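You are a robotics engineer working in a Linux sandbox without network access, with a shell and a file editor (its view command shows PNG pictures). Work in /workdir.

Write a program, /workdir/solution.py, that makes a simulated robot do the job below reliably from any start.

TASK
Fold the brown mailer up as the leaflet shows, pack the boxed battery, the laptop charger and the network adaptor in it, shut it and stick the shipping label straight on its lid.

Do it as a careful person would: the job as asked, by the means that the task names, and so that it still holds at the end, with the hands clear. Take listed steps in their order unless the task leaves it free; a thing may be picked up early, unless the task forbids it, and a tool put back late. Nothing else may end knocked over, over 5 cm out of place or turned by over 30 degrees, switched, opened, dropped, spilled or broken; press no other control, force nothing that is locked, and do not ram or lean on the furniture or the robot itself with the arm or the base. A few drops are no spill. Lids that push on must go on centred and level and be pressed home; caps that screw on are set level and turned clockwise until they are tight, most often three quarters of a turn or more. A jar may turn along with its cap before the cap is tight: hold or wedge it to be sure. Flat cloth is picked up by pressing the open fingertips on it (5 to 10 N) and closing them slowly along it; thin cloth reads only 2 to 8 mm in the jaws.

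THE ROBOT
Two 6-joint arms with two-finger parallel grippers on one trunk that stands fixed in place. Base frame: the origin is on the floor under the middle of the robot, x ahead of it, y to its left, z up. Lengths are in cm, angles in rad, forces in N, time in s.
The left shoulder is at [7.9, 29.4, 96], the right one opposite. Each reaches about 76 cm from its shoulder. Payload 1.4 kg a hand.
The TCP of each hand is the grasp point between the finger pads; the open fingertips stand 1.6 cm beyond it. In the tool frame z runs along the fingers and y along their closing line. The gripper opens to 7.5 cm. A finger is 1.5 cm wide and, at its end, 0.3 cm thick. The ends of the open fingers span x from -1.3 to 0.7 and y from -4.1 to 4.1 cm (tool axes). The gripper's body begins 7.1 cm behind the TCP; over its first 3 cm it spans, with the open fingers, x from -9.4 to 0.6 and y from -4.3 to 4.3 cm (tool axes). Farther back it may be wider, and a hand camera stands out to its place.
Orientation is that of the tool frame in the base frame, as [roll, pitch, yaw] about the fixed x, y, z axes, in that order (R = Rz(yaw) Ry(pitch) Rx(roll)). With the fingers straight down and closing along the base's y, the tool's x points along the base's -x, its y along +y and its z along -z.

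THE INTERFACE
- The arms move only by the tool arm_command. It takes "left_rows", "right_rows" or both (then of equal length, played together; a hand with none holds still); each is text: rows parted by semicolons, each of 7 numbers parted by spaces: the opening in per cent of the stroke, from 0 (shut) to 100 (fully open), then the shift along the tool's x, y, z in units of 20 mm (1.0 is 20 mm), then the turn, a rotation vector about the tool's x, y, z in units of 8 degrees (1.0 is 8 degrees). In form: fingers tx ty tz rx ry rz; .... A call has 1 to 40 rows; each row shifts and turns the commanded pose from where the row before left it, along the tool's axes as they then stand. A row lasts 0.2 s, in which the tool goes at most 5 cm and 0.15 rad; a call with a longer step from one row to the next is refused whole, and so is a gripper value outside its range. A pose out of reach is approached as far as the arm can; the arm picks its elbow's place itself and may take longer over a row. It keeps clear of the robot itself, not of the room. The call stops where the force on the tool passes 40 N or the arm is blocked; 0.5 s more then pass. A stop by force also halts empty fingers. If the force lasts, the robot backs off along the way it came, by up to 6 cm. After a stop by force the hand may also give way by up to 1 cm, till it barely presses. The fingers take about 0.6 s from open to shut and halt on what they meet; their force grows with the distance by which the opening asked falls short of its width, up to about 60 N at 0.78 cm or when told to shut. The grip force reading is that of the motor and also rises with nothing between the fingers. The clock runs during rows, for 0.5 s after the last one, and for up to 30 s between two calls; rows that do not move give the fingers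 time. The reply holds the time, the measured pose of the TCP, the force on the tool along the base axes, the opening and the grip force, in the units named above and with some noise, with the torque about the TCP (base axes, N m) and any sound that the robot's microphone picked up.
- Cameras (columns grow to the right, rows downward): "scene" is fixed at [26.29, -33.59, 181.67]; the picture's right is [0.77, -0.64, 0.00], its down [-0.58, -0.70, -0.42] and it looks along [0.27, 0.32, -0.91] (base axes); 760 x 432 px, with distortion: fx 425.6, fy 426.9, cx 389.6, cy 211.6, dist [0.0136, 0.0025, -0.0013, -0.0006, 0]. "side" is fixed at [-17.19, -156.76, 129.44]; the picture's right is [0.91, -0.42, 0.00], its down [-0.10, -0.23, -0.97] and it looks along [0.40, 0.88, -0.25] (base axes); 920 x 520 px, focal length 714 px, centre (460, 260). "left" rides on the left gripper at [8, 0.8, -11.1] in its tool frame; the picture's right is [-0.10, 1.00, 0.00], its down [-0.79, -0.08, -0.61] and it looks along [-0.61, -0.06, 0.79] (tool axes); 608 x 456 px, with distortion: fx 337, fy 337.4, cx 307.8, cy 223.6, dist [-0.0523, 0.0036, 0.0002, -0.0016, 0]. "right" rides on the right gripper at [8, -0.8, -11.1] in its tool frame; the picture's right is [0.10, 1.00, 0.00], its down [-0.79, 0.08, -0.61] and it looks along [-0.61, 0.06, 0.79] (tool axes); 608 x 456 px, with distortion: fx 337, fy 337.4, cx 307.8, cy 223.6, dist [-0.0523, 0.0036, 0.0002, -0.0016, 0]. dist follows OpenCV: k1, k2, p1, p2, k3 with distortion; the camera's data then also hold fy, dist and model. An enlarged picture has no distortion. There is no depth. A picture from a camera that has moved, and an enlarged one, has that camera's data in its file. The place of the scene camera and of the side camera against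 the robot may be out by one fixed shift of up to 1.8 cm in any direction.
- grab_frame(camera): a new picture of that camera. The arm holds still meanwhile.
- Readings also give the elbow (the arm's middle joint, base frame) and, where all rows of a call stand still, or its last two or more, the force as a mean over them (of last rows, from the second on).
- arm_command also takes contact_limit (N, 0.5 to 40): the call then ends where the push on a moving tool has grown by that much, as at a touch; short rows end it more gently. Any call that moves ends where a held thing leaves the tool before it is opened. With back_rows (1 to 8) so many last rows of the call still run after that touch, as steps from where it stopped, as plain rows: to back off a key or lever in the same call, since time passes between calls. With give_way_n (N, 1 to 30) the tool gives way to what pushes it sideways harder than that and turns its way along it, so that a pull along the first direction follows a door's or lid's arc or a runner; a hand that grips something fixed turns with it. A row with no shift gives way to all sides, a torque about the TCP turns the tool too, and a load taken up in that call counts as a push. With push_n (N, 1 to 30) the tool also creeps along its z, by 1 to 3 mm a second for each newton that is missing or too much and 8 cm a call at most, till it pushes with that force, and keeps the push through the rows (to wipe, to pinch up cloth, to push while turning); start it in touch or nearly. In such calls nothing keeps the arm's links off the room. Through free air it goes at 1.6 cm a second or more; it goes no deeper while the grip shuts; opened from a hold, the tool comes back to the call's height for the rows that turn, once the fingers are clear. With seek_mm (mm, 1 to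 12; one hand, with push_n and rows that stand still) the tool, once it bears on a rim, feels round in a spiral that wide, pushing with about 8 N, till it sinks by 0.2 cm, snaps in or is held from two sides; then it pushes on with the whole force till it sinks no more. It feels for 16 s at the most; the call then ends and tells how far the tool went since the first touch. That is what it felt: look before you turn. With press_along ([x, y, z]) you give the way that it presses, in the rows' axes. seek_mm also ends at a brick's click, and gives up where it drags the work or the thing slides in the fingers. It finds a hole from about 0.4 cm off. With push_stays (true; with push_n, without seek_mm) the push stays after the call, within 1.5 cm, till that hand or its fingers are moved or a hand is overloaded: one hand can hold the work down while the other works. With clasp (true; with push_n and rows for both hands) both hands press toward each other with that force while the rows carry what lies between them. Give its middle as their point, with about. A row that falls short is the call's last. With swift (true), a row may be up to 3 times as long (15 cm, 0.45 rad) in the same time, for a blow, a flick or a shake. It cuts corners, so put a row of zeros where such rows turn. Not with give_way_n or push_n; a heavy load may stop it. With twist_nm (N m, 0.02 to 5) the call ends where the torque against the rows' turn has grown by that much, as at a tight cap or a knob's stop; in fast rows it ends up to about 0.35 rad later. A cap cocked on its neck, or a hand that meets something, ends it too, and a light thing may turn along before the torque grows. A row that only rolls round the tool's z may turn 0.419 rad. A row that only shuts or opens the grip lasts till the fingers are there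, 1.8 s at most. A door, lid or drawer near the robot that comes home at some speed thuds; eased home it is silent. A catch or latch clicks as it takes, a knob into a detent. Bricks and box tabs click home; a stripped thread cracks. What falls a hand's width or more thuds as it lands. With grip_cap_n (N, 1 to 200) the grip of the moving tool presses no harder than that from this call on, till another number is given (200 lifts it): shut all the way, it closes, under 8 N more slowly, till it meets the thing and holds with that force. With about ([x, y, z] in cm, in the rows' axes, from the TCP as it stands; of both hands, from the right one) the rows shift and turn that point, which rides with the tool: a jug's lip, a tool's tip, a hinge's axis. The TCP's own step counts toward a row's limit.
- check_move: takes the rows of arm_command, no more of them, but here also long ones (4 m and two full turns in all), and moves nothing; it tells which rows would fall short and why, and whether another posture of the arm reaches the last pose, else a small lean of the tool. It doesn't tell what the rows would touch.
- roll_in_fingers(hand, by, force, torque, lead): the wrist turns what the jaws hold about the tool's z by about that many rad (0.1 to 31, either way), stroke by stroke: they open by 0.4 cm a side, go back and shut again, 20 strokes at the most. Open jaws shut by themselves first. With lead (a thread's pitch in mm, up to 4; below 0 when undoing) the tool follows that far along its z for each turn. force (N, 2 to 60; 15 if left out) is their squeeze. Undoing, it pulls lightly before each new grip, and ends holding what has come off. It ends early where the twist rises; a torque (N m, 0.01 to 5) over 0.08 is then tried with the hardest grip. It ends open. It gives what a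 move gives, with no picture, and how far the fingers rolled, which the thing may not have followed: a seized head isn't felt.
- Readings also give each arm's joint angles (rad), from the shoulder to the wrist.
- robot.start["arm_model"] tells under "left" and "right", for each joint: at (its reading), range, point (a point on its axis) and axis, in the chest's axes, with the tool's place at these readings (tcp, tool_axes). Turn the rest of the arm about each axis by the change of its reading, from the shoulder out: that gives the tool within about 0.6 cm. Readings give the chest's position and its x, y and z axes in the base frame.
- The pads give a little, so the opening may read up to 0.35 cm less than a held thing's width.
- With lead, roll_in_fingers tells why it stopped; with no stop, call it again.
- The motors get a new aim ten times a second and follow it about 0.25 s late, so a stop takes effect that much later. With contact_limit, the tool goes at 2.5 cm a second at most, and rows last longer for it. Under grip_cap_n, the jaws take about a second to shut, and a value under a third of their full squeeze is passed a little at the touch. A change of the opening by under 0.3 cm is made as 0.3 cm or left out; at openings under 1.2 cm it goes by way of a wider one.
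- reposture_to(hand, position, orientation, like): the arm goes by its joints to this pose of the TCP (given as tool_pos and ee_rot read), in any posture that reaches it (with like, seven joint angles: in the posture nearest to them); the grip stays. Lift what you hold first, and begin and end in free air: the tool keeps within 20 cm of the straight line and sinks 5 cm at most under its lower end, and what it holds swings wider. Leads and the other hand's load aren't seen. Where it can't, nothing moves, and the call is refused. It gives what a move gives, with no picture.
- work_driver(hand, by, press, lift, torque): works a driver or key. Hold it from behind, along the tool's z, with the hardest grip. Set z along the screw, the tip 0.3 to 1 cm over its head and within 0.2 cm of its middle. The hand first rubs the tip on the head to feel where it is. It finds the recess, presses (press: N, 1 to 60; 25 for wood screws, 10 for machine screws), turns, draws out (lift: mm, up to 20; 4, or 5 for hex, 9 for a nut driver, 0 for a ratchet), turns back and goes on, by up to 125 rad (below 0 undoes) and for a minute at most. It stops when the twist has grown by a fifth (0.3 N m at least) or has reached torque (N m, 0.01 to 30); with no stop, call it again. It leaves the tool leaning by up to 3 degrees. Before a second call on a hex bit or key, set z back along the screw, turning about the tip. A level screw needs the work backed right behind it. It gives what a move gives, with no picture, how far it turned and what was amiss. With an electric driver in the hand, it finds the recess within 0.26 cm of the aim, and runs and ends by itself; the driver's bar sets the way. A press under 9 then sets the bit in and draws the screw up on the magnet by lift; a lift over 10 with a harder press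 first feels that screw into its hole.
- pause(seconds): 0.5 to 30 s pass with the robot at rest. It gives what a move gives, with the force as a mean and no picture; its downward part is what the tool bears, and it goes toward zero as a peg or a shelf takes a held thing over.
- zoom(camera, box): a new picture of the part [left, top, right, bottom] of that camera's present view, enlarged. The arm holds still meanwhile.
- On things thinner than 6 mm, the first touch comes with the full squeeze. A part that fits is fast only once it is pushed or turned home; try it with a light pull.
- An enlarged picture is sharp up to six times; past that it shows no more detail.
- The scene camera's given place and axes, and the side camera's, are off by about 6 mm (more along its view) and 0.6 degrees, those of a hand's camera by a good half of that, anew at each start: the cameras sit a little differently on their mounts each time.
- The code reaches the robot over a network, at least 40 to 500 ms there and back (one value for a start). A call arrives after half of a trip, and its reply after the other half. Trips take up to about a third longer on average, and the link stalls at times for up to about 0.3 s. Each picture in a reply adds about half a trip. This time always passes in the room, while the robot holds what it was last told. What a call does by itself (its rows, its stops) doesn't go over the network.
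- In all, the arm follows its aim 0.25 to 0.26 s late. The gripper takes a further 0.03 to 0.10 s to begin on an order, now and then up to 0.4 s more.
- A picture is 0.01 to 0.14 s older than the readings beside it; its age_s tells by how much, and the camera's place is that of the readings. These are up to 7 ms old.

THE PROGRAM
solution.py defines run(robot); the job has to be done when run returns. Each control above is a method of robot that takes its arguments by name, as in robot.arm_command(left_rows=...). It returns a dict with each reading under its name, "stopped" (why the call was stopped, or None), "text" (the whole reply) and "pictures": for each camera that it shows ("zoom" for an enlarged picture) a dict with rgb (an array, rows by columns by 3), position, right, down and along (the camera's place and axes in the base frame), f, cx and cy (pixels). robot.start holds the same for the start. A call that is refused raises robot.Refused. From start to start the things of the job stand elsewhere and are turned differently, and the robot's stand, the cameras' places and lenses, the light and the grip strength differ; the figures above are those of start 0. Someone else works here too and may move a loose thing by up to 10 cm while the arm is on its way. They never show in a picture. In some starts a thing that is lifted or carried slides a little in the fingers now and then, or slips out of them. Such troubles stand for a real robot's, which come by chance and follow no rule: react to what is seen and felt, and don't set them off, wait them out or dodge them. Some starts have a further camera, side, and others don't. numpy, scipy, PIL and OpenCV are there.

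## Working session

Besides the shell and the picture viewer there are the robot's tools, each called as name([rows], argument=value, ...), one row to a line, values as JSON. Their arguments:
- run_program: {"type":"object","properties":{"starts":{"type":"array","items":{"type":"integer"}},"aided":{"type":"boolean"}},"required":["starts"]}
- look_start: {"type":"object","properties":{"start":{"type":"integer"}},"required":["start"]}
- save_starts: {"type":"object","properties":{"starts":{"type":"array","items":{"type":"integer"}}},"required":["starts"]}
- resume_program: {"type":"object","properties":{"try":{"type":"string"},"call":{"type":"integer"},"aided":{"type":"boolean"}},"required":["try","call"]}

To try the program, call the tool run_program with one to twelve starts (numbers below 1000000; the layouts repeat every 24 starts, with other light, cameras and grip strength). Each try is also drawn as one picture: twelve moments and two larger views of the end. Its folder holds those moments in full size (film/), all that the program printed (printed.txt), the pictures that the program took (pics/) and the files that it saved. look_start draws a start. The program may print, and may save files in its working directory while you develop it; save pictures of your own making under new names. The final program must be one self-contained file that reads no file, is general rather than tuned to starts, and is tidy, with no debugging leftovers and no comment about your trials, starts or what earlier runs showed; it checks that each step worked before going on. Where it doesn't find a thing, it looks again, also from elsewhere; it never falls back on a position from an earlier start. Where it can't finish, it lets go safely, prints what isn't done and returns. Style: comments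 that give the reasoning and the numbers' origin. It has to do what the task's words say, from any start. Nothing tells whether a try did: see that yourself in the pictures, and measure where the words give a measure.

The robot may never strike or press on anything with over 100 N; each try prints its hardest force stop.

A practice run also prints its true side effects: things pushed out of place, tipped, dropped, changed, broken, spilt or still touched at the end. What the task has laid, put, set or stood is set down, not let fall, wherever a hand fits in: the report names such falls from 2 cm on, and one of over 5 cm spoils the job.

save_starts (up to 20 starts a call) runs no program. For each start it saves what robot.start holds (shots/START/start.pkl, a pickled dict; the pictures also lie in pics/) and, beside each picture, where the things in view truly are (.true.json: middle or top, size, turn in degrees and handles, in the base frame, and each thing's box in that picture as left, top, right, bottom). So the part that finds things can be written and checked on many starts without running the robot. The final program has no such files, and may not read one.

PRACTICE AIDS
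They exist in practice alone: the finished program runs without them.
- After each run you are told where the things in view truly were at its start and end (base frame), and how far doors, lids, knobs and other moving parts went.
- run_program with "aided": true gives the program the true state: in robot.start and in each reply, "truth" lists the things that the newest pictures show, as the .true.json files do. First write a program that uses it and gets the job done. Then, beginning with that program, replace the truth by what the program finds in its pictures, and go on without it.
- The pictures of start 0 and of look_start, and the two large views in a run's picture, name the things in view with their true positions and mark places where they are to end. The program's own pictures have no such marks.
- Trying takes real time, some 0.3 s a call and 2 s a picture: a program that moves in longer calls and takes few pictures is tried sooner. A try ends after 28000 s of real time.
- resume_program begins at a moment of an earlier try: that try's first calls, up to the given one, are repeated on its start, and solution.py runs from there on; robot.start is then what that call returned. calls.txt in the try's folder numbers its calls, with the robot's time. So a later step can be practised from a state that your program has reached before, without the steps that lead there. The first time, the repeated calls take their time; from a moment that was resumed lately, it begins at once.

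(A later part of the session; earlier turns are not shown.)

```bash
cd /workdir; cat $(dev/last)/log.txt; dev/last
```

```text
== front
resync [-0.01 -0.01 -0.  ] clock: 41.4
left_tool_pos: [26.21, 4.38, 78.47]
left_ee_rot: [2.958, -0.003, 1.618]
left_contact_for
   choose left [((15, 30, -90), 2.3, 'trunk@0'), ((30, 30, -90), 1.9, 'trunk@0'), ((0, 30, -90), 1.4, 'front@1')]
!! trunk left 0.4
!! trunk left 1.0
 l t=44 tip [ -3.62 -11.2    0.16] aim [ -3.5  -11.1    0.15] F [ 0.4  0.8 -1.3]   | [40.9, 1.0, 74.7] -90.0 6 | bw=6 low=1 row=1
   choose right [((-15, -15, 90), 5.4, 'bottom@0'), ((-15, -15, 60), 4.4, 'bottom@0'), ((-15, 0, 60), 4.1, 'front@0')]
hold r t=51 tip [5.2  2.47 0.28] aim [5.  2.5 0.3] F [ -0.3  -0.1 -14.9]   | [40.8, 1.0, 74.3] -90.0 2 | bw=6 fw=7 low=1 row=1
 l t=51 tip [ -3.62 -11.28   0.13] aim [ -3.5  -11.1    0.15] F [ 0.4  1.2 -1.5]   | [40.8, 1.0, 74.3] -90.0 2 | bw=6 fw=7 low=1 row=1
45 l t=54 tip [-3.58 -9.84  3.87] aim [-3.5  -9.6   4.22] F [-0.3 -0.9  1.9]   | [40.8, 1.0, 74.1] -90.0 0 | bw=6
back l t=57 tip [ -3.39 -11.1    0.55] aim [ -3.5  -11.1    0.15] F [ 0.8  2.9 -4.9]   | [40.8, 1.0, 74.1] -90.0 0 | bw=6
70 l t=61 tip [-3.73 -7.61  5.57] aim [-3.5  -7.44  5.82] F [ 0.1 -0.7  1. ]   | [40.8, 1.0, 74.1] -90.0 0 | bw=6
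back l t=65 tip [ -3.41 -11.04   0.53] aim [ -3.5  -11.1    0.15] F [ 0.7  2.5 -4.2]   | [40.8, 1.0, 74.1] -90.0 0 | bw=6
90 l t=70 tip [-3.49 -5.34  6.41] aim [-3.5  -5.35  6.35] F [ 0.   0.  -0.3]   | [40.8, 1.0, 74.1] -90.0 0 | bw=6
back l t=74 tip [ -3.35 -11.09   0.54] aim [ -3.5  -11.1    0.15] F [ 0.8  2.8 -4.7]   | [40.8, 1.0, 74.1] -90.0 0 | bw=6
!! tight right -0.12 [ 0.54  1.1   0.49  1.65 -0.36 -1.04]
!! short ['right hand out of reach, approached as far as the arm can: row 13 (row 13: joint 4 at its end (1 is at the shoulder); short by 0.8 cm and 0.0 rad)']
hold r t=85 tip [18.96 -1.23  0.12] aim [19.  -1.   0.3] F [  0.2  -0.2 -13.9]   | [40.8, 1.0, 74.2] -90.0 0 | 
120 l t=91 tip [-3.66 -2.32  5.76] aim [-3.5  -2.19  5.74] F [ 0.4  0.7 -1.1]   | [40.8, 1.0, 74.2] -90.0 0 | bw=6
back l t=97 tip [ -3.27 -11.06   0.55] aim [ -3.5  -11.1    0.15] F [ 0.6  2.5 -4.2]   | [40.8, 1.0, 74.2] -90.0 0 | 
135 l t=103 tip [-3.66 -1.1   4.9 ] aim [-3.5  -0.83  4.85] F [ 0.5  1.2 -1.8]   | [40.8, 1.0, 74.2] -90.0 0 | bw=6
back l t=110 tip [ -3.42 -10.96   0.55] aim [ -3.5  -11.1    0.15] F [ 0.6  2.2 -3.9]   | [40.8, 1.0, 74.2] -90.0 0 | 
150 l t=117 tip [-3.65  0.06  3.75] aim [-3.5   0.24  3.64] F [ 0.7  1.2 -2. ]   | [40.8, 1.0, 74.2] -90.0 0 | bw=6
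back l t=124 tip [ -3.35 -11.06   0.53] aim [ -3.5  -11.1    0.15] F [ 0.4  2.4 -3.9]   | [40.8, 1.0, 74.2] -90.0 0 | 
165 l t=132 tip [-3.7   0.79  2.35] aim [-3.5   0.97  2.19] F [ 0.6  1.3 -2.3]   | [40.8, 1.0, 74.2] -90.0 0 | bw=6
back l t=139 tip [ -3.33 -10.96   0.51] aim [ -3.5  -11.1    0.15] F [ 0.4  2.  -3.2]   | [40.8, 1.0, 74.2] -90.0 0 | 
30s l t=171 tip [ -3.74 -13.52  11.8 ] aim [ -3.5 -13.5  12. ] F [-0.2 -0.5  1.3]   | [40.8, 1.0, 74.2] -90.0 0 | bw=6
/workdir/runs/025_start4
```

```bash
cd /workdir; ls; ls src exp dev runs | head -80; wc -l src/*.py exp/*.py; cat build.py
```

```text
build.py
dev
exp
pics
runs
shots
solution.py
src
start0
dev:
cal6.pkl
calfit.py
calmodel.py
calsave.py
dry.py
hand.py
kin0.py
last
lib.py
ov.py
p1.py
plan.py
probe.py
rect.py
sheet.py
stiff.py
tops.py
util.py

exp:
cal.py
cal4.py
dbg.py
e.py
fold.py

runs:
003_start4
004_start4
005_start2
006_start4
007_start4
008_start4
009_start4
010_start4
011_start4
012_start4
013_start4
014_start4
015_start4
016_start4
017_start4
018_start4
019_start4
020_start4
021_start4
022_start4
023_start4
024_start4
025_start4

src:
10_geom.py
20_mailer.py
25_body.py
30_motion.py
35_plan.py
  114 src/10_geom.py
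   98 src/20_mailer.py
   81 src/25_body.py
  126 src/30_motion.py
   66 src/35_plan.py
   24 exp/cal.py
    6 exp/cal4.py
   63 exp/dbg.py
   48 exp/e.py
   35 exp/fold.py
  661 total
import sys,glob,base64,pickle
parts=sorted(glob.glob('/workdir/src/*.py'))
txt=''.join(open(p).read() for p in parts)
open('/workdir/dev/lib.py','w').write(txt)
for e in sys.argv[1:]:
    if ':' in e:
        r,s=e.split(':'); d=glob.glob('/workdir/runs/%03d_*'%int(r))[0]; b=open(f'{d}/state_{s}.pkl','rb').read()
        txt+='\nRESUME=%r\n'%base64.b64encode(b); print('resume',d.split('/')[-1],'call',int(open(f'{d}/state_{s}.n').read()) if glob.glob(f'{d}/state_{s}.n') else pickle.loads(b)['n'])
    else: txt+='\n\n'+open(e).read()
open('/workdir/solution.py','w').write(txt)
```

```bash
cd /workdir; cat src/10_geom.py src/20_mailer.py src/25_body.py
```

```text
import itertools
import math

import cv2
import numpy as np
from scipy.optimize import least_squares
from scipy.spatial import ConvexHull
from scipy.spatial.distance import cdist
from scipy.spatial.transform import Rotation

# ---------------------------------------------------------------------------
# Geometry helpers. Lengths are in cm; poses are 4 x 4 matrices.
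# ---------------------------------------------------------------------------
SIDES = ("left", "right")
UP = np.array([0.0, 0.0, 1.0])
rad = math.radians


def unit(v):
    v = np.asarray(v, float)
    return v / np.linalg.norm(v)


def rot(vector):
    return cv2.Rodrigues(np.asarray(vector, float))[0]


def rotvec(R):
    return Rotation.from_matrix(R).as_rotvec()


def pose(R=None, p=(0, 0, 0)):
    T = np.eye(4)
    if R is not None:
        T[:3, :3] = R
    T[:3, 3] = p
    return T


def inv(T):
    return pose(T[:3, :3].T, -T[:3, :3].T @ T[:3, 3])


def apply(T, points):
    return np.asarray(points, float) @ T[:3, :3].T + T[:3, 3]


def shifted(T, d):
    return pose(T[:3, :3], T[:3, 3] + np.asarray(d, float))


def blend(A, B, t):
    turn = rotvec(A[:3, :3].T @ B[:3, :3])
    return pose(A[:3, :3] @ rot(turn * t), A[:3, 3] * (1 - t) + B[:3, 3] * t)


def wrap(a):
    return (a + math.pi) % (2 * math.pi) - math.pi


def frame(z, x):
    """Tool axes with the fingers along z and the tool's x as near to x as that allows."""
    z = unit(z)
    y = unit(np.cross(z, x))
    return np.column_stack([np.cross(y, z), y, z])


# ---------------------------------------------------------------------------
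# Arm kinematics: robot.start["arm_model"] turned back to zero readings. The
# left arm's joints 1, 5 and 6 count the other way round; here both arms use
# the right arm's signs, and joint 5 is counted from its middle.
# ---------------------------------------------------------------------------
SHOULDER = {"left": np.array([6.0, 30.0, 96.0]), "right": np.array([6.0, -30.0, 96.0])}
LINKS = np.array([[0, 0, 0], [2.0, 0, 0], [0, 0, 26.4], [-6.0, 0, 24.5], [0, 0, 7.4], [0, 0, 0]])
JOINT_AXES = np.array([[0, 0, 1], [0, 1, 0], [0, 1, 0], [0, 1, 0], [1, 0, 0], [0, 0, 1]], float)
WRIST_TO_TCP = np.array([4.4, 0.0, 16.63])
JOINT_LOW = np.array([-2.58, -1.536, 0.035, -1.536, -1.536, -2.059])
JOINT_HIGH = np.array([2.58, 2.059, 3.054, 1.536, 1.536, 2.059])


def joints_of(reply, side):
    q = reply[side + "_joint angles"]
    s = 1 if side == "right" else -1
    return np.array([s * q[0], q[1], q[3], q[4], s * (q[5] - math.pi / 2), s * q[6]])


def chain(side, q):
    """The frames of the six links and, last, of the tool."""
    T, frames = pose(p=SHOULDER[side]), []
    for link, axis, angle in zip(LINKS, JOINT_AXES, q):
        T = T @ pose(rot(axis * angle), link)
        frames.append(T)
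    return frames + [T @ pose(p=WRIST_TO_TCP)]


def solve_arm(side, T):
    """Elbow-up joint angles for a tool pose, and how much room (rad) the tightest joint has left."""
    w = T[:3, 3] - T[:3, :3] @ WRIST_TO_TCP - SHOULDER[side]
    q1 = math.atan2(w[1], w[0])
    c, s = math.cos(q1), math.sin(q1)
    M = np.array([[c, s, 0], [-s, c, 0], [0, 0, 1]]) @ T[:3, :3]
    q5 = -math.asin(min(1.0, max(-1.0, M[1, 2])))
    pitch = math.atan2(M[0, 2], M[2, 2]) % (2 * math.pi)
    q6 = math.atan2(M[1, 0], M[1, 1])
    r = math.hypot(w[0], w[1]) - LINKS[1, 0] - LINKS[4, 2] * math.sin(pitch)
    h = w[2] - LINKS[4, 2] * math.cos(pitch)
    upper, fore = LINKS[2, 2], math.hypot(LINKS[3, 0], LINKS[3, 2])
    bend = (r * r + h * h - upper ** 2 - fore ** 2) / (2 * upper * fore)
    elbow = math.acos(min(1.0, max(-1.0, bend)))
    q2 = math.atan2(r, h) - math.atan2(fore * math.sin(elbow), upper + fore * math.cos(elbow))
    q3 = elbow - math.atan2(LINKS[3, 0], LINKS[3, 2])
    q = np.array([q1, q2, q3, pitch - q2 - q3, q5, q6])
    # A nearly straight elbow counts as a limit too: there the arm has no reach to spare.
    return q, min((q - JOINT_LOW).min(), (JOINT_HIGH - q).min(), (0.97 - bend) * 3)


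# ---------------------------------------------------------------------------
# The mailer. Its own frame lies on the table under the middle of its bottom
# panel: X along its length, Y from the front wall to the lid, Z up. Outlines
# are those of the flat die-cut blank, measured in enlarged pictures.
# ---------------------------------------------------------------------------
TABLE_Z = 74.0
BOARD = 0.3


def mirrored(points):
    return [(-x, y) for x, y in points[::-1]]


def both_halves(points):
    return points + mirrored(points)


def die_line():
    """name -> (parent, point on the crease, its axis, outline); a positive turn folds a panel up."""
    panels = {
        "bottom": (None, (0, 0), (0, 0), both_halves([(10.32, -4.9), (10.32, 4.9)])),
        "front": ("bottom", (0, -4.9), (-1, 0), both_halves([(9.98, -12.12), (9.98, -4.9)])),
        "back": ("bottom", (0, 4.9), (1, 0), both_halves([(9.98, 4.9), (9.98, 12.2)])),
        "lid": ("back", (0, 12.2), (1, 0), both_halves([(9.22, 12.2), (9.22, 21.68)])),
        "flap": ("lid", (0, 21.68), (1, 0), both_halves(
            [(8.68, 21.68), (8.68, 26.15), (8.52, 26.98), (8.05, 27.67), (7.33, 28.14), (6.5, 28.3)])),
    }
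    ear = [(9.98, 5.23), (13.94, 5.23), (14.35, 5.64), (14.35, 10.36), (11.87, 11.83), (9.98, 11.98)]
    ends = {
        "front ear": ("front", 9.98, [(x, -y) for x, y in ear[::-1]]),
        "back ear": ("back", 9.98, ear),
        "outer": ("bottom", 10.32, [(10.32, -4.9), (10.8, -5.02), (17.62, -5.02), (17.62, 5.02),
                                    (10.8, 5.02), (10.32, 4.9)]),
        "top": ("outer", 17.62, [(17.62, -4.62), (18.31, -4.62), (18.31, 4.62), (17.62, 4.62)]),
        "inner": ("top", 18.31, [(18.31, -4.62), (25.22, -4.32), (25.22, 4.32), (18.31, 4.62)]),
        "wing": ("lid", 9.22, [(9.22, 12.46), (10.24, 12.56), (11.28, 12.93), (12.34, 13.47), (13.4, 14.27),
                               (14.42, 15.23), (15.48, 16.48), (15.48, 18.77), (9.22, 21.0)]),
    }
    for name, (parent, x, outline) in ends.items():
        for side, s in (("left", -1), ("right", 1)):
            up = parent if parent in panels else side + " " + parent
            panels[side + " " + name] = (up, (s * x, 0), (0, -s), outline if s > 0 else mirrored(outline))
    return panels


PANELS = die_line()
CREASES = [name for name in PANELS if name != "bottom"]


def panel_frames(angles):
    """Where each panel's flat coordinates lie in the mailer's frame, for crease angles in degrees."""
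    frames = {"bottom": pose(p=(0, 0, BOARD / 2))}
    for name in CREASES:
        parent, point, axis, _ = PANELS[name]
        R = rot(np.array([*axis, 0.0]) * rad(angles.get(name, 0.0)))
        p = np.array([*point, 0.0])
        frames[name] = frames[parent] @ pose(R, p - R @ p)
    return frames


# ---------------------------------------------------------------------------
# Pictures
# ---------------------------------------------------------------------------
class View:
    """A picture with its camera: T is the camera's pose (x right, y down, z along)."""

    def __init__(self, picture):
        self.rgb = np.asarray(picture["rgb"])
        axes = np.column_stack([picture["right"], picture["down"], picture["along"]])
        u, _, vt = np.linalg.svd(axes)
        self.T = pose(u @ vt, picture["position"])
        self.f = np.array([picture["f"], picture.get("fy", picture["f"])], float)
        self.c = np.array([picture["cx"], picture["cy"]], float)
        self.dist = np.array(picture.get("dist", np.zeros(5)), float)
        self.size = np.array(self.rgb.shape[1::-1])

    def project(self, points, T=None):
        P = apply(inv(self.T if T is None else T), points)
        n = P[..., :2] / np.maximum(P[..., 2:], 1e-3)
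        k1, k2, p1, p2, _ = self.dist
        x, y = n[..., 0], n[..., 1]
        r2 = np.minimum(x * x + y * y, 3.0)
        k = 1 + k1 * r2 + k2 * r2 * r2
        d = np.stack([x * k + 2 * p1 * x * y + p2 * (r2 + 2 * x * x),
                      y * k + p1 * (r2 + 2 * y * y) + 2 * p2 * x * y], -1)
        return d * self.f + self.c

    def rays(self, pixels, T=None):
        K = np.array([[self.f[0], 0, self.c[0]], [0, self.f[1], self.c[1]], [0, 0, 1]])
        pixels = np.asarray(pixels, float)
        n = cv2.undistortPoints(pixels.reshape(-1, 1, 2), K, self.dist).reshape(pixels.shape)
        return np.concatenate([n, np.ones_like(n[..., :1])], -1) @ (self.T if T is None else T)[:3, :3].T

    def on_plane(self, pixels, z):
        d = self.rays(pixels)
        return self.T[:3, 3] + d * ((z - self.T[2, 3]) / d[..., 2:])


# ---------------------------------------------------------------------------
# The robot's shape as balls (x, y, z, radius), for keeping clear of things
# ---------------------------------------------------------------------------
def ball_row(a, b, radius, gap=None):
    a, b = np.array(a, float), np.array(b, float)
    n = math.ceil(np.linalg.norm(b - a) / (gap or radius)) + 1
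    return np.column_stack([np.linspace(a, b, n), np.full(n, radius)])


def finger_balls():
    """One finger with its pad at y = 0: a triangular plate that thickens toward the hand."""
    rows = []
    for z in (1.45, 1.0, 0.5, 0.0, -0.6, -1.2, -2.0, -2.8, -3.6, -4.4, -5.3):
        r = np.interp(z, (-5.7, -1.2, 1.6), (2.5, 0.7, 0.3)) / 2
        back = np.interp(z, (-5.5, -3.9, 1.6), (-9.4, -5.5, -0.5))
        rows.append(ball_row((0.65 - r, r, z), (back + r, r, z), r, max(0.6, 1.5 * r)))
    return np.vstack(rows)


FINGER = finger_balls()
PALM = np.vstack([ball_row((-0.6, y, -7.6), (-8.2, y, -7.6), 1.35, 1.9) for y in (-3.1, -1.0, 1.0, 3.1)]
                 + [ball_row((-4.4, 0, -10.5), (-4.4, 0, -14.5), 3.2, 2.0),
                    ball_row((-8.6, 0, -9.8), (-8.6, 0, -10.2), 1.5),
                    ball_row((-1.0, 0, -11.5), (7.0, 0, -11.5), 0.8, 1.2)])


def hand_balls(side, opening):
    """In the tool's frame; opening in per cent."""
    one = FINGER + (0, opening * 0.0375, 0, 0)
    camera = [[8.5, 0.8 if side == "left" else -0.8, -11.6, 2.0]]
    return np.vstack([one, one * (1, -1, 1, 1), PALM, camera])


def placed(T, balls):
    return np.column_stack([apply(T, balls[:, :3]), balls[:, 3]])


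WRIST = np.vstack([ball_row((0, 0, -1.5), (0, 0, 0), 3.4), ball_row((-3.0, 0, 0), (-7.0, 0, 0), 3.3)])
WRIST_LINK = np.vstack([ball_row((0, -1.5, 0), (0, 1.5, 0), 3.8), ball_row((-2.5, 0, 2.0), (-4.5, 0, 5.0), 3.0)])
FOREARM = ball_row((-6.0, 0, 3.0), (-6.0, 0, 22.0), 3.4)


def arm_balls(side, T, opening):
    """Hand, wrist and forearm in the base frame."""
    frames = chain(side, solve_arm(side, T)[0])
    wrist = pose(frames[3][:3, :3], frames[4][:3, 3])
    return np.vstack([placed(T, hand_balls(side, opening)), placed(wrist, WRIST),
                      placed(frames[3], WRIST_LINK), placed(frames[2], FOREARM)])


def gap_between(a, b):
    return (cdist(a[:, :3], b[:, :3]) - a[:, 3:] - b[:, 3]).min()


def gaps_to_mailer(balls, frames, names=PANELS):
    """The least gap between balls (in the mailer's frame) and each panel; all outlines are convex."""
    gaps = {}
    for name in names:
        P = apply(inv(frames[name]), balls[:, :3])
        normals, offsets = OUTLINE_PLANES[name]
        beside = np.maximum((P[:, :2] @ normals.T - offsets).max(1), 0)
        gaps[name] = (np.hypot(beside, np.maximum(abs(P[:, 2]) - BOARD / 2, 0)) - balls[:, 3]).min()
    return gaps


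def outline_planes(outline):
    hull = ConvexHull(outline).equations
    return hull[:, :2], -hull[:, 2]


OUTLINE_PLANES = {name: outline_planes(panel[3]) for name, panel in PANELS.items()}


def gap_to_trunk(balls):
    """The slab that carries the arms and the arms' feet, as large as check_move takes them."""
    x, y, z, r = balls.T
    slab = np.hypot(np.maximum(x - 16, 0), np.maximum(np.maximum(z - 86, 78 - z), 0))
    foot = np.hypot(np.maximum(np.hypot(x - 6, abs(y) - 30) - 13, 0), np.maximum(np.maximum(z - 94, 80 - z), 0))
    return (np.minimum(slab, foot) - r).min()
```

```bash
cd /workdir; cat src/30_motion.py src/35_plan.py; cat exp/dbg.py exp/cal4.py exp/e.py
```

```text
STIFFNESS = np.array([80.0, 80.0, 80.0, 10.0, 10.0, 10.0])
TIP = np.array([0.0, 0.0, 1.6])


def jacobian(side, q):
    """Metres that the fingertips move for a radian of each joint."""
    frames = chain(side, q)
    tip = apply(frames[-1], TIP)
    return np.column_stack([np.cross(F[:3, :3] @ axis, tip - F[:3, 3]) / 100 for F, axis in zip(frames, JOINT_AXES)])


class Calibration:
    """How an arm truly stands: zero errors of its joints, a small shift and tilt of its foot,
    and the seat of its camera."""

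    def __init__(self, side, x=None):
        x = np.zeros(17) if x is None else x
        self.side, self.x, self.offsets = side, x, x[:6]
        S = pose(p=SHOULDER[side])
        self.foot = S @ pose(rot([x[6], x[7], 0]), x[8:11]) @ inv(S)
        self.seat = pose(rot(x[11:14]), x[14:17])

    def true_pose(self, T):
        return self.foot @ chain(self.side, solve_arm(self.side, T)[0] + self.offsets)[-1]

    def joints(self, T):
        return solve_arm(self.side, inv(self.foot) @ T)[0] - self.offsets

    def command(self, T, push=None):
        q = self.joints(T)
        if push is not None:
            q = q + jacobian(self.side, q).T @ push / STIFFNESS
        return chain(self.side, q)[-1]


class Robot:
    def __init__(self, robot):
        self.robot = robot
        self.reply = robot.start
        self.cal = {s: Calibration(s) for s in SIDES}
        self.cmd = {s: self.read(s) for s in SIDES}
        self.goal = dict(self.cmd)
        self.push = {s: np.zeros(3) for s in SIDES}
        self.grip = {s: 100.0 for s in SIDES}

    def read(self, side):
        R = Rotation.from_euler("xyz", self.reply[side + "_ee_rot"]).as_matrix()
        return pose(R, self.reply[side + "_tool_pos"])

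    def at(self, side):
        return self.cal[side].true_pose(self.read(side))

    def aim(self, side):
        return self.goal[side]

    def set_cal(self, side, cal):
        self.cal[side] = cal
        self.goal[side] = cal.true_pose(self.cmd[side])

    def force(self, side):
        return np.array(self.reply[side + "_contact_force"])

    def felt(self, side):
        q = solve_arm(side, self.read(side))[0]
        torque = (solve_arm(side, self.cmd[side])[0] - q) * STIFFNESS
        w = 1 / np.array([0.3, 0.3, 0.3, 0.07, 0.07, 0.07])
        return np.linalg.lstsq(jacobian(side, q).T * w[:, None], torque * w, rcond=None)[0]

    def steps(self, side, goals, speed, grip=None):
        out, A, F = [], self.goal[side], self.push[side]
        g = self.grip[side] if grip is None else grip
        for goal in goals:
            B, G = goal if isinstance(goal, tuple) else (goal, np.zeros(3))
            G = np.asarray(G, float)
            n = max(np.linalg.norm(B[:3, 3] - A[:3, 3]) / (speed * 0.2), np.linalg.norm(G - F) / 2.5,
                    np.linalg.norm(rotvec(A[:3, :3].T @ B[:3, :3])) / min(0.12, 0.03 + speed * 0.01), 1)
            n = math.ceil(n - 1e-6)
            out += [(blend(A, B, (k + 1) / n), F + (G - F) * (k + 1) / n, g) for k in range(n)]
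            A, F = B, G
        return out

    def play(self, plans, **options):
        n = max(len(p) for p in plans.values())
        plans = {s: p + [p[-1]] * (n - len(p)) for s, p in plans.items()}
        for s, p in plans.items():
            room = min(solve_arm(s, row[0])[1] for row in p)
            if room < 0.03:
                print('!! tight', s, round(room, 2), min((solve_arm(s, row[0]) for row in p), key=lambda a: a[1])[0])
        track = {s: plans.get(s, [(self.goal[s], 0, self.grip[s])] * n) for s in SIDES}
        gap = min(gap_between(*(arm_balls(s, track[s][k][0], track[s][k][2]) for s in SIDES)) for k in range(0, n, 2))
        for s, p in plans.items():
            g = min(gap_to_trunk(arm_balls(s, row[0], row[2])) for row in p)
            if g < 1:
                print('!! trunk', s, round(g, 1))
        if gap < 2:
            print('!! hands', round(gap, 1))
        for first in range(0, n, 40):
            rows = {}
            for side, plan in plans.items():
                text = []
                for T, F, g in plan[first:first + 40]:
                    C = self.cal[side].command(T, F)
                    D = inv(self.cmd[side]) @ C
                    row = [g, *(D[:3, 3] / 2.0), *(rotvec(D[:3, :3]) / rad(8))]
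                    text.append(" ".join("%.5f" % v for v in row))
                    self.cmd[side], self.goal[side], self.push[side], self.grip[side] = C, T, F, g
                rows[side + "_rows"] = ";".join(text)
            self.reply = self.robot.arm_command(**rows, **options)
            if "short" in self.reply["text"]:
                print('!! short', [l for l in self.reply["text"].split(chr(10)) if 'short' in l])
            if self.reply["stopped"]:
                for side in plans:
                    self.cmd[side], self.goal[side], self.push[side] = self.read(side), self.at(side), np.zeros(3)
                return self.reply["stopped"]
        return None

    def move(self, side, goals, speed=15, grip=None, **options):
        if not isinstance(goals, list):
            goals = [goals]
        return self.play({side: self.steps(side, goals, speed, grip)}, **options)

    def picture(self, camera):
        self.last = self.robot.grab_frame(camera=camera)
        return self.last["pictures"][camera]


# ---------------------------------------------------------------------------
# Choosing how to hold a hand
# ---------------------------------------------------------------------------
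def ori(tx, ty, az):
    """Tool axes in the mailer's frame: the fingers point down, swung tx degrees toward +X and ty toward +Y;
    the camera stands toward the front (az = 0), the right (90) or the left (-90)."""
    return rot([rad(ty), -rad(tx), 0]) @ frame(-UP, [math.sin(rad(az)), -math.cos(rad(az)), 0])


def H(B, p, Rm, tip=TIP):
    return B @ pose(Rm, np.array(p, float) - Rm @ tip)


def margins(side, B, T, opening, frames=None, other=None, tip=TIP, skip=(), zone=2.0):
    room = solve_arm(side, T)[1]
    if room < 0:
        return dict(room=room * 20 - 1)
    balls = arm_balls(side, T, opening)
    m = dict(room=room * 20, trunk=gap_to_trunk(balls))
    d = np.minimum(*(np.linalg.norm(balls[:, :3] - apply(T, tip * (1, s, 1)), axis=1) for s in (1, -1)))
    near = placed(inv(B), balls[d > zone])
    w = np.minimum(d[d > zone] / 8, 1)
    m["table"] = ((near[:, 2] - near[:, 3]) / w).min()
    for fr in frames or ():
        for n in fr:
            if n not in skip:
                P = apply(inv(fr[n]), near[:, :3])
                N, o = OUTLINE_PLANES[n]
                g = np.hypot(np.maximum((P[:, :2] @ N.T - o).max(1), 0), np.maximum(abs(P[:, 2]) - .15, 0))
                m[n] = min(m.get(n, 99), ((g - near[:, 3]) / w).min())
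    if other is not None:
        m["other"] = gap_between(balls, other) - 1
    return m


def swept(side, poses, opening):
    balls = np.vstack([arm_balls(side, T, opening) for T in poses])
    return balls[np.unique(np.round(balls / (1.5, 1.5, 1.5, 0.7)), axis=0, return_index=True)[1]]


def choose(side, B, path, opening, tx=range(-60, 61, 15), ty=range(-30, 76, 15), az=range(-180, 180, 30),
           other=None, tip=TIP, skip=(), cap=2.5, ok=None, top=1, zone=2.0):
    """path: (point, [angles, ...]) pairs."""
    path = [(p, [panel_frames(a) for a in states]) for p, states in path]
    order = [0, len(path) - 1] + list(range(1, len(path) - 1)) if len(path) > 1 else [0]
    found, floor = [], -3
    for option in itertools.product(tx, ty, az):
        Rm = ori(*option)
        if ok and not ok(Rm):
            continue
        worst, total = (99, ""), 0
        for i in order:
            m = margins(side, B, H(B, path[i][0], Rm, tip), opening, path[i][1], other, tip, skip, zone)
            k = min(m, key=m.get)
            worst = min(worst, (m[k], "%s@%d" % (k, i)))
            total += sum(min(v - cap - 3, 0) for v in m.values()) / len(path)
            if worst[0] < floor:
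                break
        else:
            found.append((min(worst[0], cap) + 0.01 * total, worst, option))
            floor = max(floor, min(worst[0], cap) - (0.3 if top == 1 else 1.5))
    found.sort(reverse=True)
    print("   choose", side, [(f[2], round(float(f[1][0]), 1), f[1][1]) for f in found[:top]])
    return ori(*found[0][2])
import pickle
np.set_printoptions(precision=2,suppress=True,linewidth=220)
def truth(reply):
    return {t['name'].replace('brown mailer ',''):t for t in reply['truth']}
def true_box(reply):
    m=truth(reply)['brown mailer']
    return pose(rot(UP*rad(m['yaw'])),[m['centre'][0],m['centre'][1],74.0])
def angs(reply):
    t=truth(reply); m=t.get('brown mailer',{})
    return '%s %s %s | '%(m.get('centre'),m.get('yaw'),m.get('tilt'))+' '.join('%s=%.0f'%(''.join(w[0] for w in n.split()),v['now']) for n,v in sorted(t.items()) if abs(v.get('now',0))>.5)
TIP=np.array([0,0,1.6])
def hand(B,p,z,x,tip=TIP):
    Rm=frame(z,x); return B@pose(Rm,np.array(p,float)-Rm@tip)
def say(R,B,side,tag='',tip=TIP):
    T=inv(B)@R.at(side); A=inv(B)@R.aim(side)
    print(tag,side[0],'t=%.0f'%R.reply['clock'],'tip',apply(T,tip),'aim',apply(A,tip),'F',np.round(R.felt(side)@B[:3,:3],1),R.reply['stopped'] or '',[l for l in R.reply['text'].split(chr(10)) if 'sound' in l or 'click' in l or 'hear' in l] or '', '|',angs(R.reply) if 'truth' in R.reply else '')
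def shot(R,B,cam='scene',p=(0,4,3),r=30):
    v=View(R.robot.start['pictures'][cam]) if not hasattr(R,'views') else R.views[cam]
    P=apply(B,p); c=v.project(P); h=r*v.f[0]/np.linalg.norm(P-v.T[:3,3])
    R.last=R.robot.zoom(camera=cam,box=[float(max(0,c[0]-h)),float(max(0,c[1]-h*.57)),float(min(v.size[0],c[0]+h)),float(min(v.size[1],c[1]+h*.57))])
    return R.last['pictures']['zoom']
import builtins
_log=[]
def print(*a,**k):
    with open('log.txt','a') as f: builtins.print(*a,file=f)
def ang(R,n): return truth(R.reply).get(n,{}).get('now',np.nan)
import base64
RESUME=None
class Counting:
    def __init__(s,robot,n=0): s._r=robot; s.n=n; s.start=robot.start; s.Refused=robot.Refused
    def __getattr__(s,name):
        f=getattr(s._r,name)
        def g(**k):
            r=f(**k); s.n+=1
            snd=[l for l in r['text'].replace('. ',chr(10)).split(chr(10)) if any(w in l.lower() for w in ('sound','click','thud','crack','heard'))]
            if snd: print('   SOUND',s.n,snd)
            return r
        return g
def steps_run(robot,steps):
    robot=Counting(robot); R=setup(robot); names=[f.__name__ for f in steps]; first=0
    if RESUME:
        st=pickle.loads(base64.b64decode(RESUME)); robot.n=st['n']; first=names.index(st['done'])+1
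        R.cmd,R.goal,R.push,R.grip,R.mem=st['state']; R.views={c:View(p) for c,p in st['cams'].items()}; cams=st['cams']
    else:
        R.mem={}; cams={c:{**robot.start['pictures'][c],'rgb':np.zeros(np.shape(robot.start['pictures'][c]['rgb'])[:2]+(0,))} for c in ('scene','side')}; R.views={c:View(p) for c,p in cams.items()}
    for f in steps[first:]:
        print('==',f.__name__); r=f(R)
        pickle.dump(dict(n=robot.n,done=f.__name__,state=(R.cmd,R.goal,R.push,R.grip,R.mem),cams=cams),open('state_%s.pkl'%f.__name__,'wb'))
        if r is False: break
def box(R):
    t=truth(R.reply)
    if 'brown mailer' in t: R.mem['B']=true_box(R.reply)
    B=R.mem['B']; return B,(lambda *f: B[:3,:3]@np.array(f,float))
SG={'left':-1,'right':1}
def both(R,fn,speed=15,grip=None):
    return R.play({s:R.steps(s,fn(s,SG[s]),speed,grip) for s in SIDES})
def hold(R,side,p,Rm,force=20,grip=0,above=6):
    B,V=box(R); p=np.array(p,float)
    R.move(side,H(B,p+[0,0,above],Rm),grip=grip)
    R.move(side,[H(B,p+[0,0,1.5],Rm)],speed=10)
    R.move(side,[H(B,p,Rm),(H(B,p,Rm),V(0,0,-force))],speed=4); say(R,B,side,'hold')
def unhold(R,side,up=8):
    R.move(side,[R.aim(side),shifted(R.aim(side),[0,0,up])],speed=10)
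CAL4={'left': [0.007178, -0.005386, 0.001911, -0.032505, 0.001529, 0.059013, 0.009718, -0.003599, -1.090844, -0.58031, 0.047185, -0.005429, -0.001093, -0.000427, 0.026776, -0.15672, 0.258585], 'right': [0.022128, -0.00105, 0.009754, 0.00716, 0.051494, 0.03613, -0.004564, -0.013216, 0.483411, 0.033682, -0.319354, -0.006355, -0.000543, -0.000936, 0.162349, 0.173508, 0.134904]}
SCENE4=[[0.999958, 0.009143, 0.000422, -0.09654], [-0.009136, 0.999843, -0.015171, 2.639678], [-0.000561, 0.015166, 0.999885, -0.567703], [0.0, 0.0, 0.0, 1.0]]
def setup(robot):
    R=Robot(robot)
    for s in SIDES: R.set_cal(s,Calibration(s,np.array(CAL4[s])))
    return R
def pull(R):
    B,V=box(R); G=pose(rot(UP*rad(-90)),[40.0,-1,74])
    P=lambda B,k,y,z: hand(B,[k*17,y,z],[0,.25,-1],[k,-.3,0])
    both(R,lambda s,k:[P(B,k,6.5,5)],grip=0)
    both(R,lambda s,k:[P(B,k,6.5,.3),(P(B,k,6.5,.1),V(0,0,-2))],4)
    both(R,lambda s,k:[(P(blend(B,G,t),k,5.3,.1),V(0,-2.2,-2)) for t in (0,.25,.5,.75,1)],4)
    both(R,lambda s,k:[P(G,k,6.5,.5),P(G,k,6.5,8)],8); say(R,G,'right')
def crack(R):
    B,V=box(R)
    op=40; Rm=ori(0,12,-90); tip=np.array([0,-op*.0375*np.sign(Rm[1,1]),1.6]); X=-2.5
    P=lambda y,z: H(B,[X,y,z],Rm,tip)
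    E=lambda a,r=17.02: P(4.9-r*np.cos(rad(a)),r*np.sin(rad(a))+.1)
    R.move('left',P(-13,8),grip=op)
    sw=swept('left',[E(a) for a in (0,20,40)],op); p=[2.5,8,.3]
    hold(R,'right',p,choose('right',B,[(p,[{}])],0,other=sw,top=3),18)
    push=5
    R.move('left',P(-13,2))
    R.move('left',[P(-13,.1),(P(-13,.1),V(0,0,-1.5))],speed=3); say(R,B,'left','',tip)
    R.move('left',[(E(0),V(0,push+1,-1.5))],speed=2); say(R,B,'left','',tip)
    for a in (2,5,10,15,20,25,30,35):
        c,s=np.cos(rad(a)),np.sin(rad(a))
        R.move('left',[(E(a),V(0,(push+1)*c+2*s,2*c+1-push*s))],speed=3); say(R,B,'left',a,tip)
    R.move('left',[E(35),E(20,19),P(-15,3)],speed=5); say(R,B,'left','off',tip)
    unhold(R,'right'); say(R,B,'left','free',tip)
    shot(R,B,'side',(0,0,3),25)
def resync(R,side):
    T=R.read(side); R.reply=R.robot.reposture_to(hand=side,position=[float(v) for v in T[:3,3]],orientation=[float(v) for v in Rotation.from_matrix(T[:3,:3]).as_euler('xyz')])
    print('resync',(inv(T)@R.read(side))[:3,3],R.reply['text'][:100])
    R.cmd[side]=T; R.goal[side]=R.cal[side].true_pose(T); R.push[side]=np.zeros(3)
def front(R):
    B,V=box(R); resync(R,'left')
    pt=lambda a: [-3.5,-4.9-6.2*np.cos(rad(a))-.45*np.sin(rad(a)),max(.15,.15+6.2*np.sin(rad(a))-.45*np.cos(rad(a)))]
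    Rm=choose('left',B,[(pt(0),[])]+[(pt(a),[{'front':a}]) for a in (70,90,130,165)],0,tx=[0,15,30],ty=[30],az=[-90],top=3)
    Q=lambda a:H(B,pt(a),Rm)
    R.move('left',[H(B,[-3.5,-13.5,3],Rm),H(B,[-3.5,-13.5,.15],Rm)],grip=0,speed=8)
    R.move('left',[Q(0)],speed=4); say(R,B,'left')
    sw=swept('left',[Q(a) for a in (0,30,60,90)],0); p=[5,2.5,.3]
    hold(R,'right',p,choose('right',B,[(p,[{'front':a} for a in (0,50,90)])],0,other=sw,top=3),15)
    say(R,B,'left')
    for A in (45,70,90,120,135,150,165):
        R.move('left',[Q(a) for a in range(0,A+1,5)]+[Q(A)]*2,speed=8); say(R,B,'left',A)
        R.move('left',[Q(a) for a in range(A,-1,-5)],speed=15); say(R,B,'left','back')
        if A==90:
            unhold(R,'right',14); hold(R,'right',[19,-1,.3],ori(0,15,0),15,100,14)
    R.move('left',[H(B,[-3.5,-13.5,12],Rm)])
    R.reply=R.robot.pause(seconds=30); say(R,B,'left','30s')
    shot(R,B,'scene',(0,0,3),25); R.picture('left')
def run(robot): steps_run(robot,[pull,crack,front])
```

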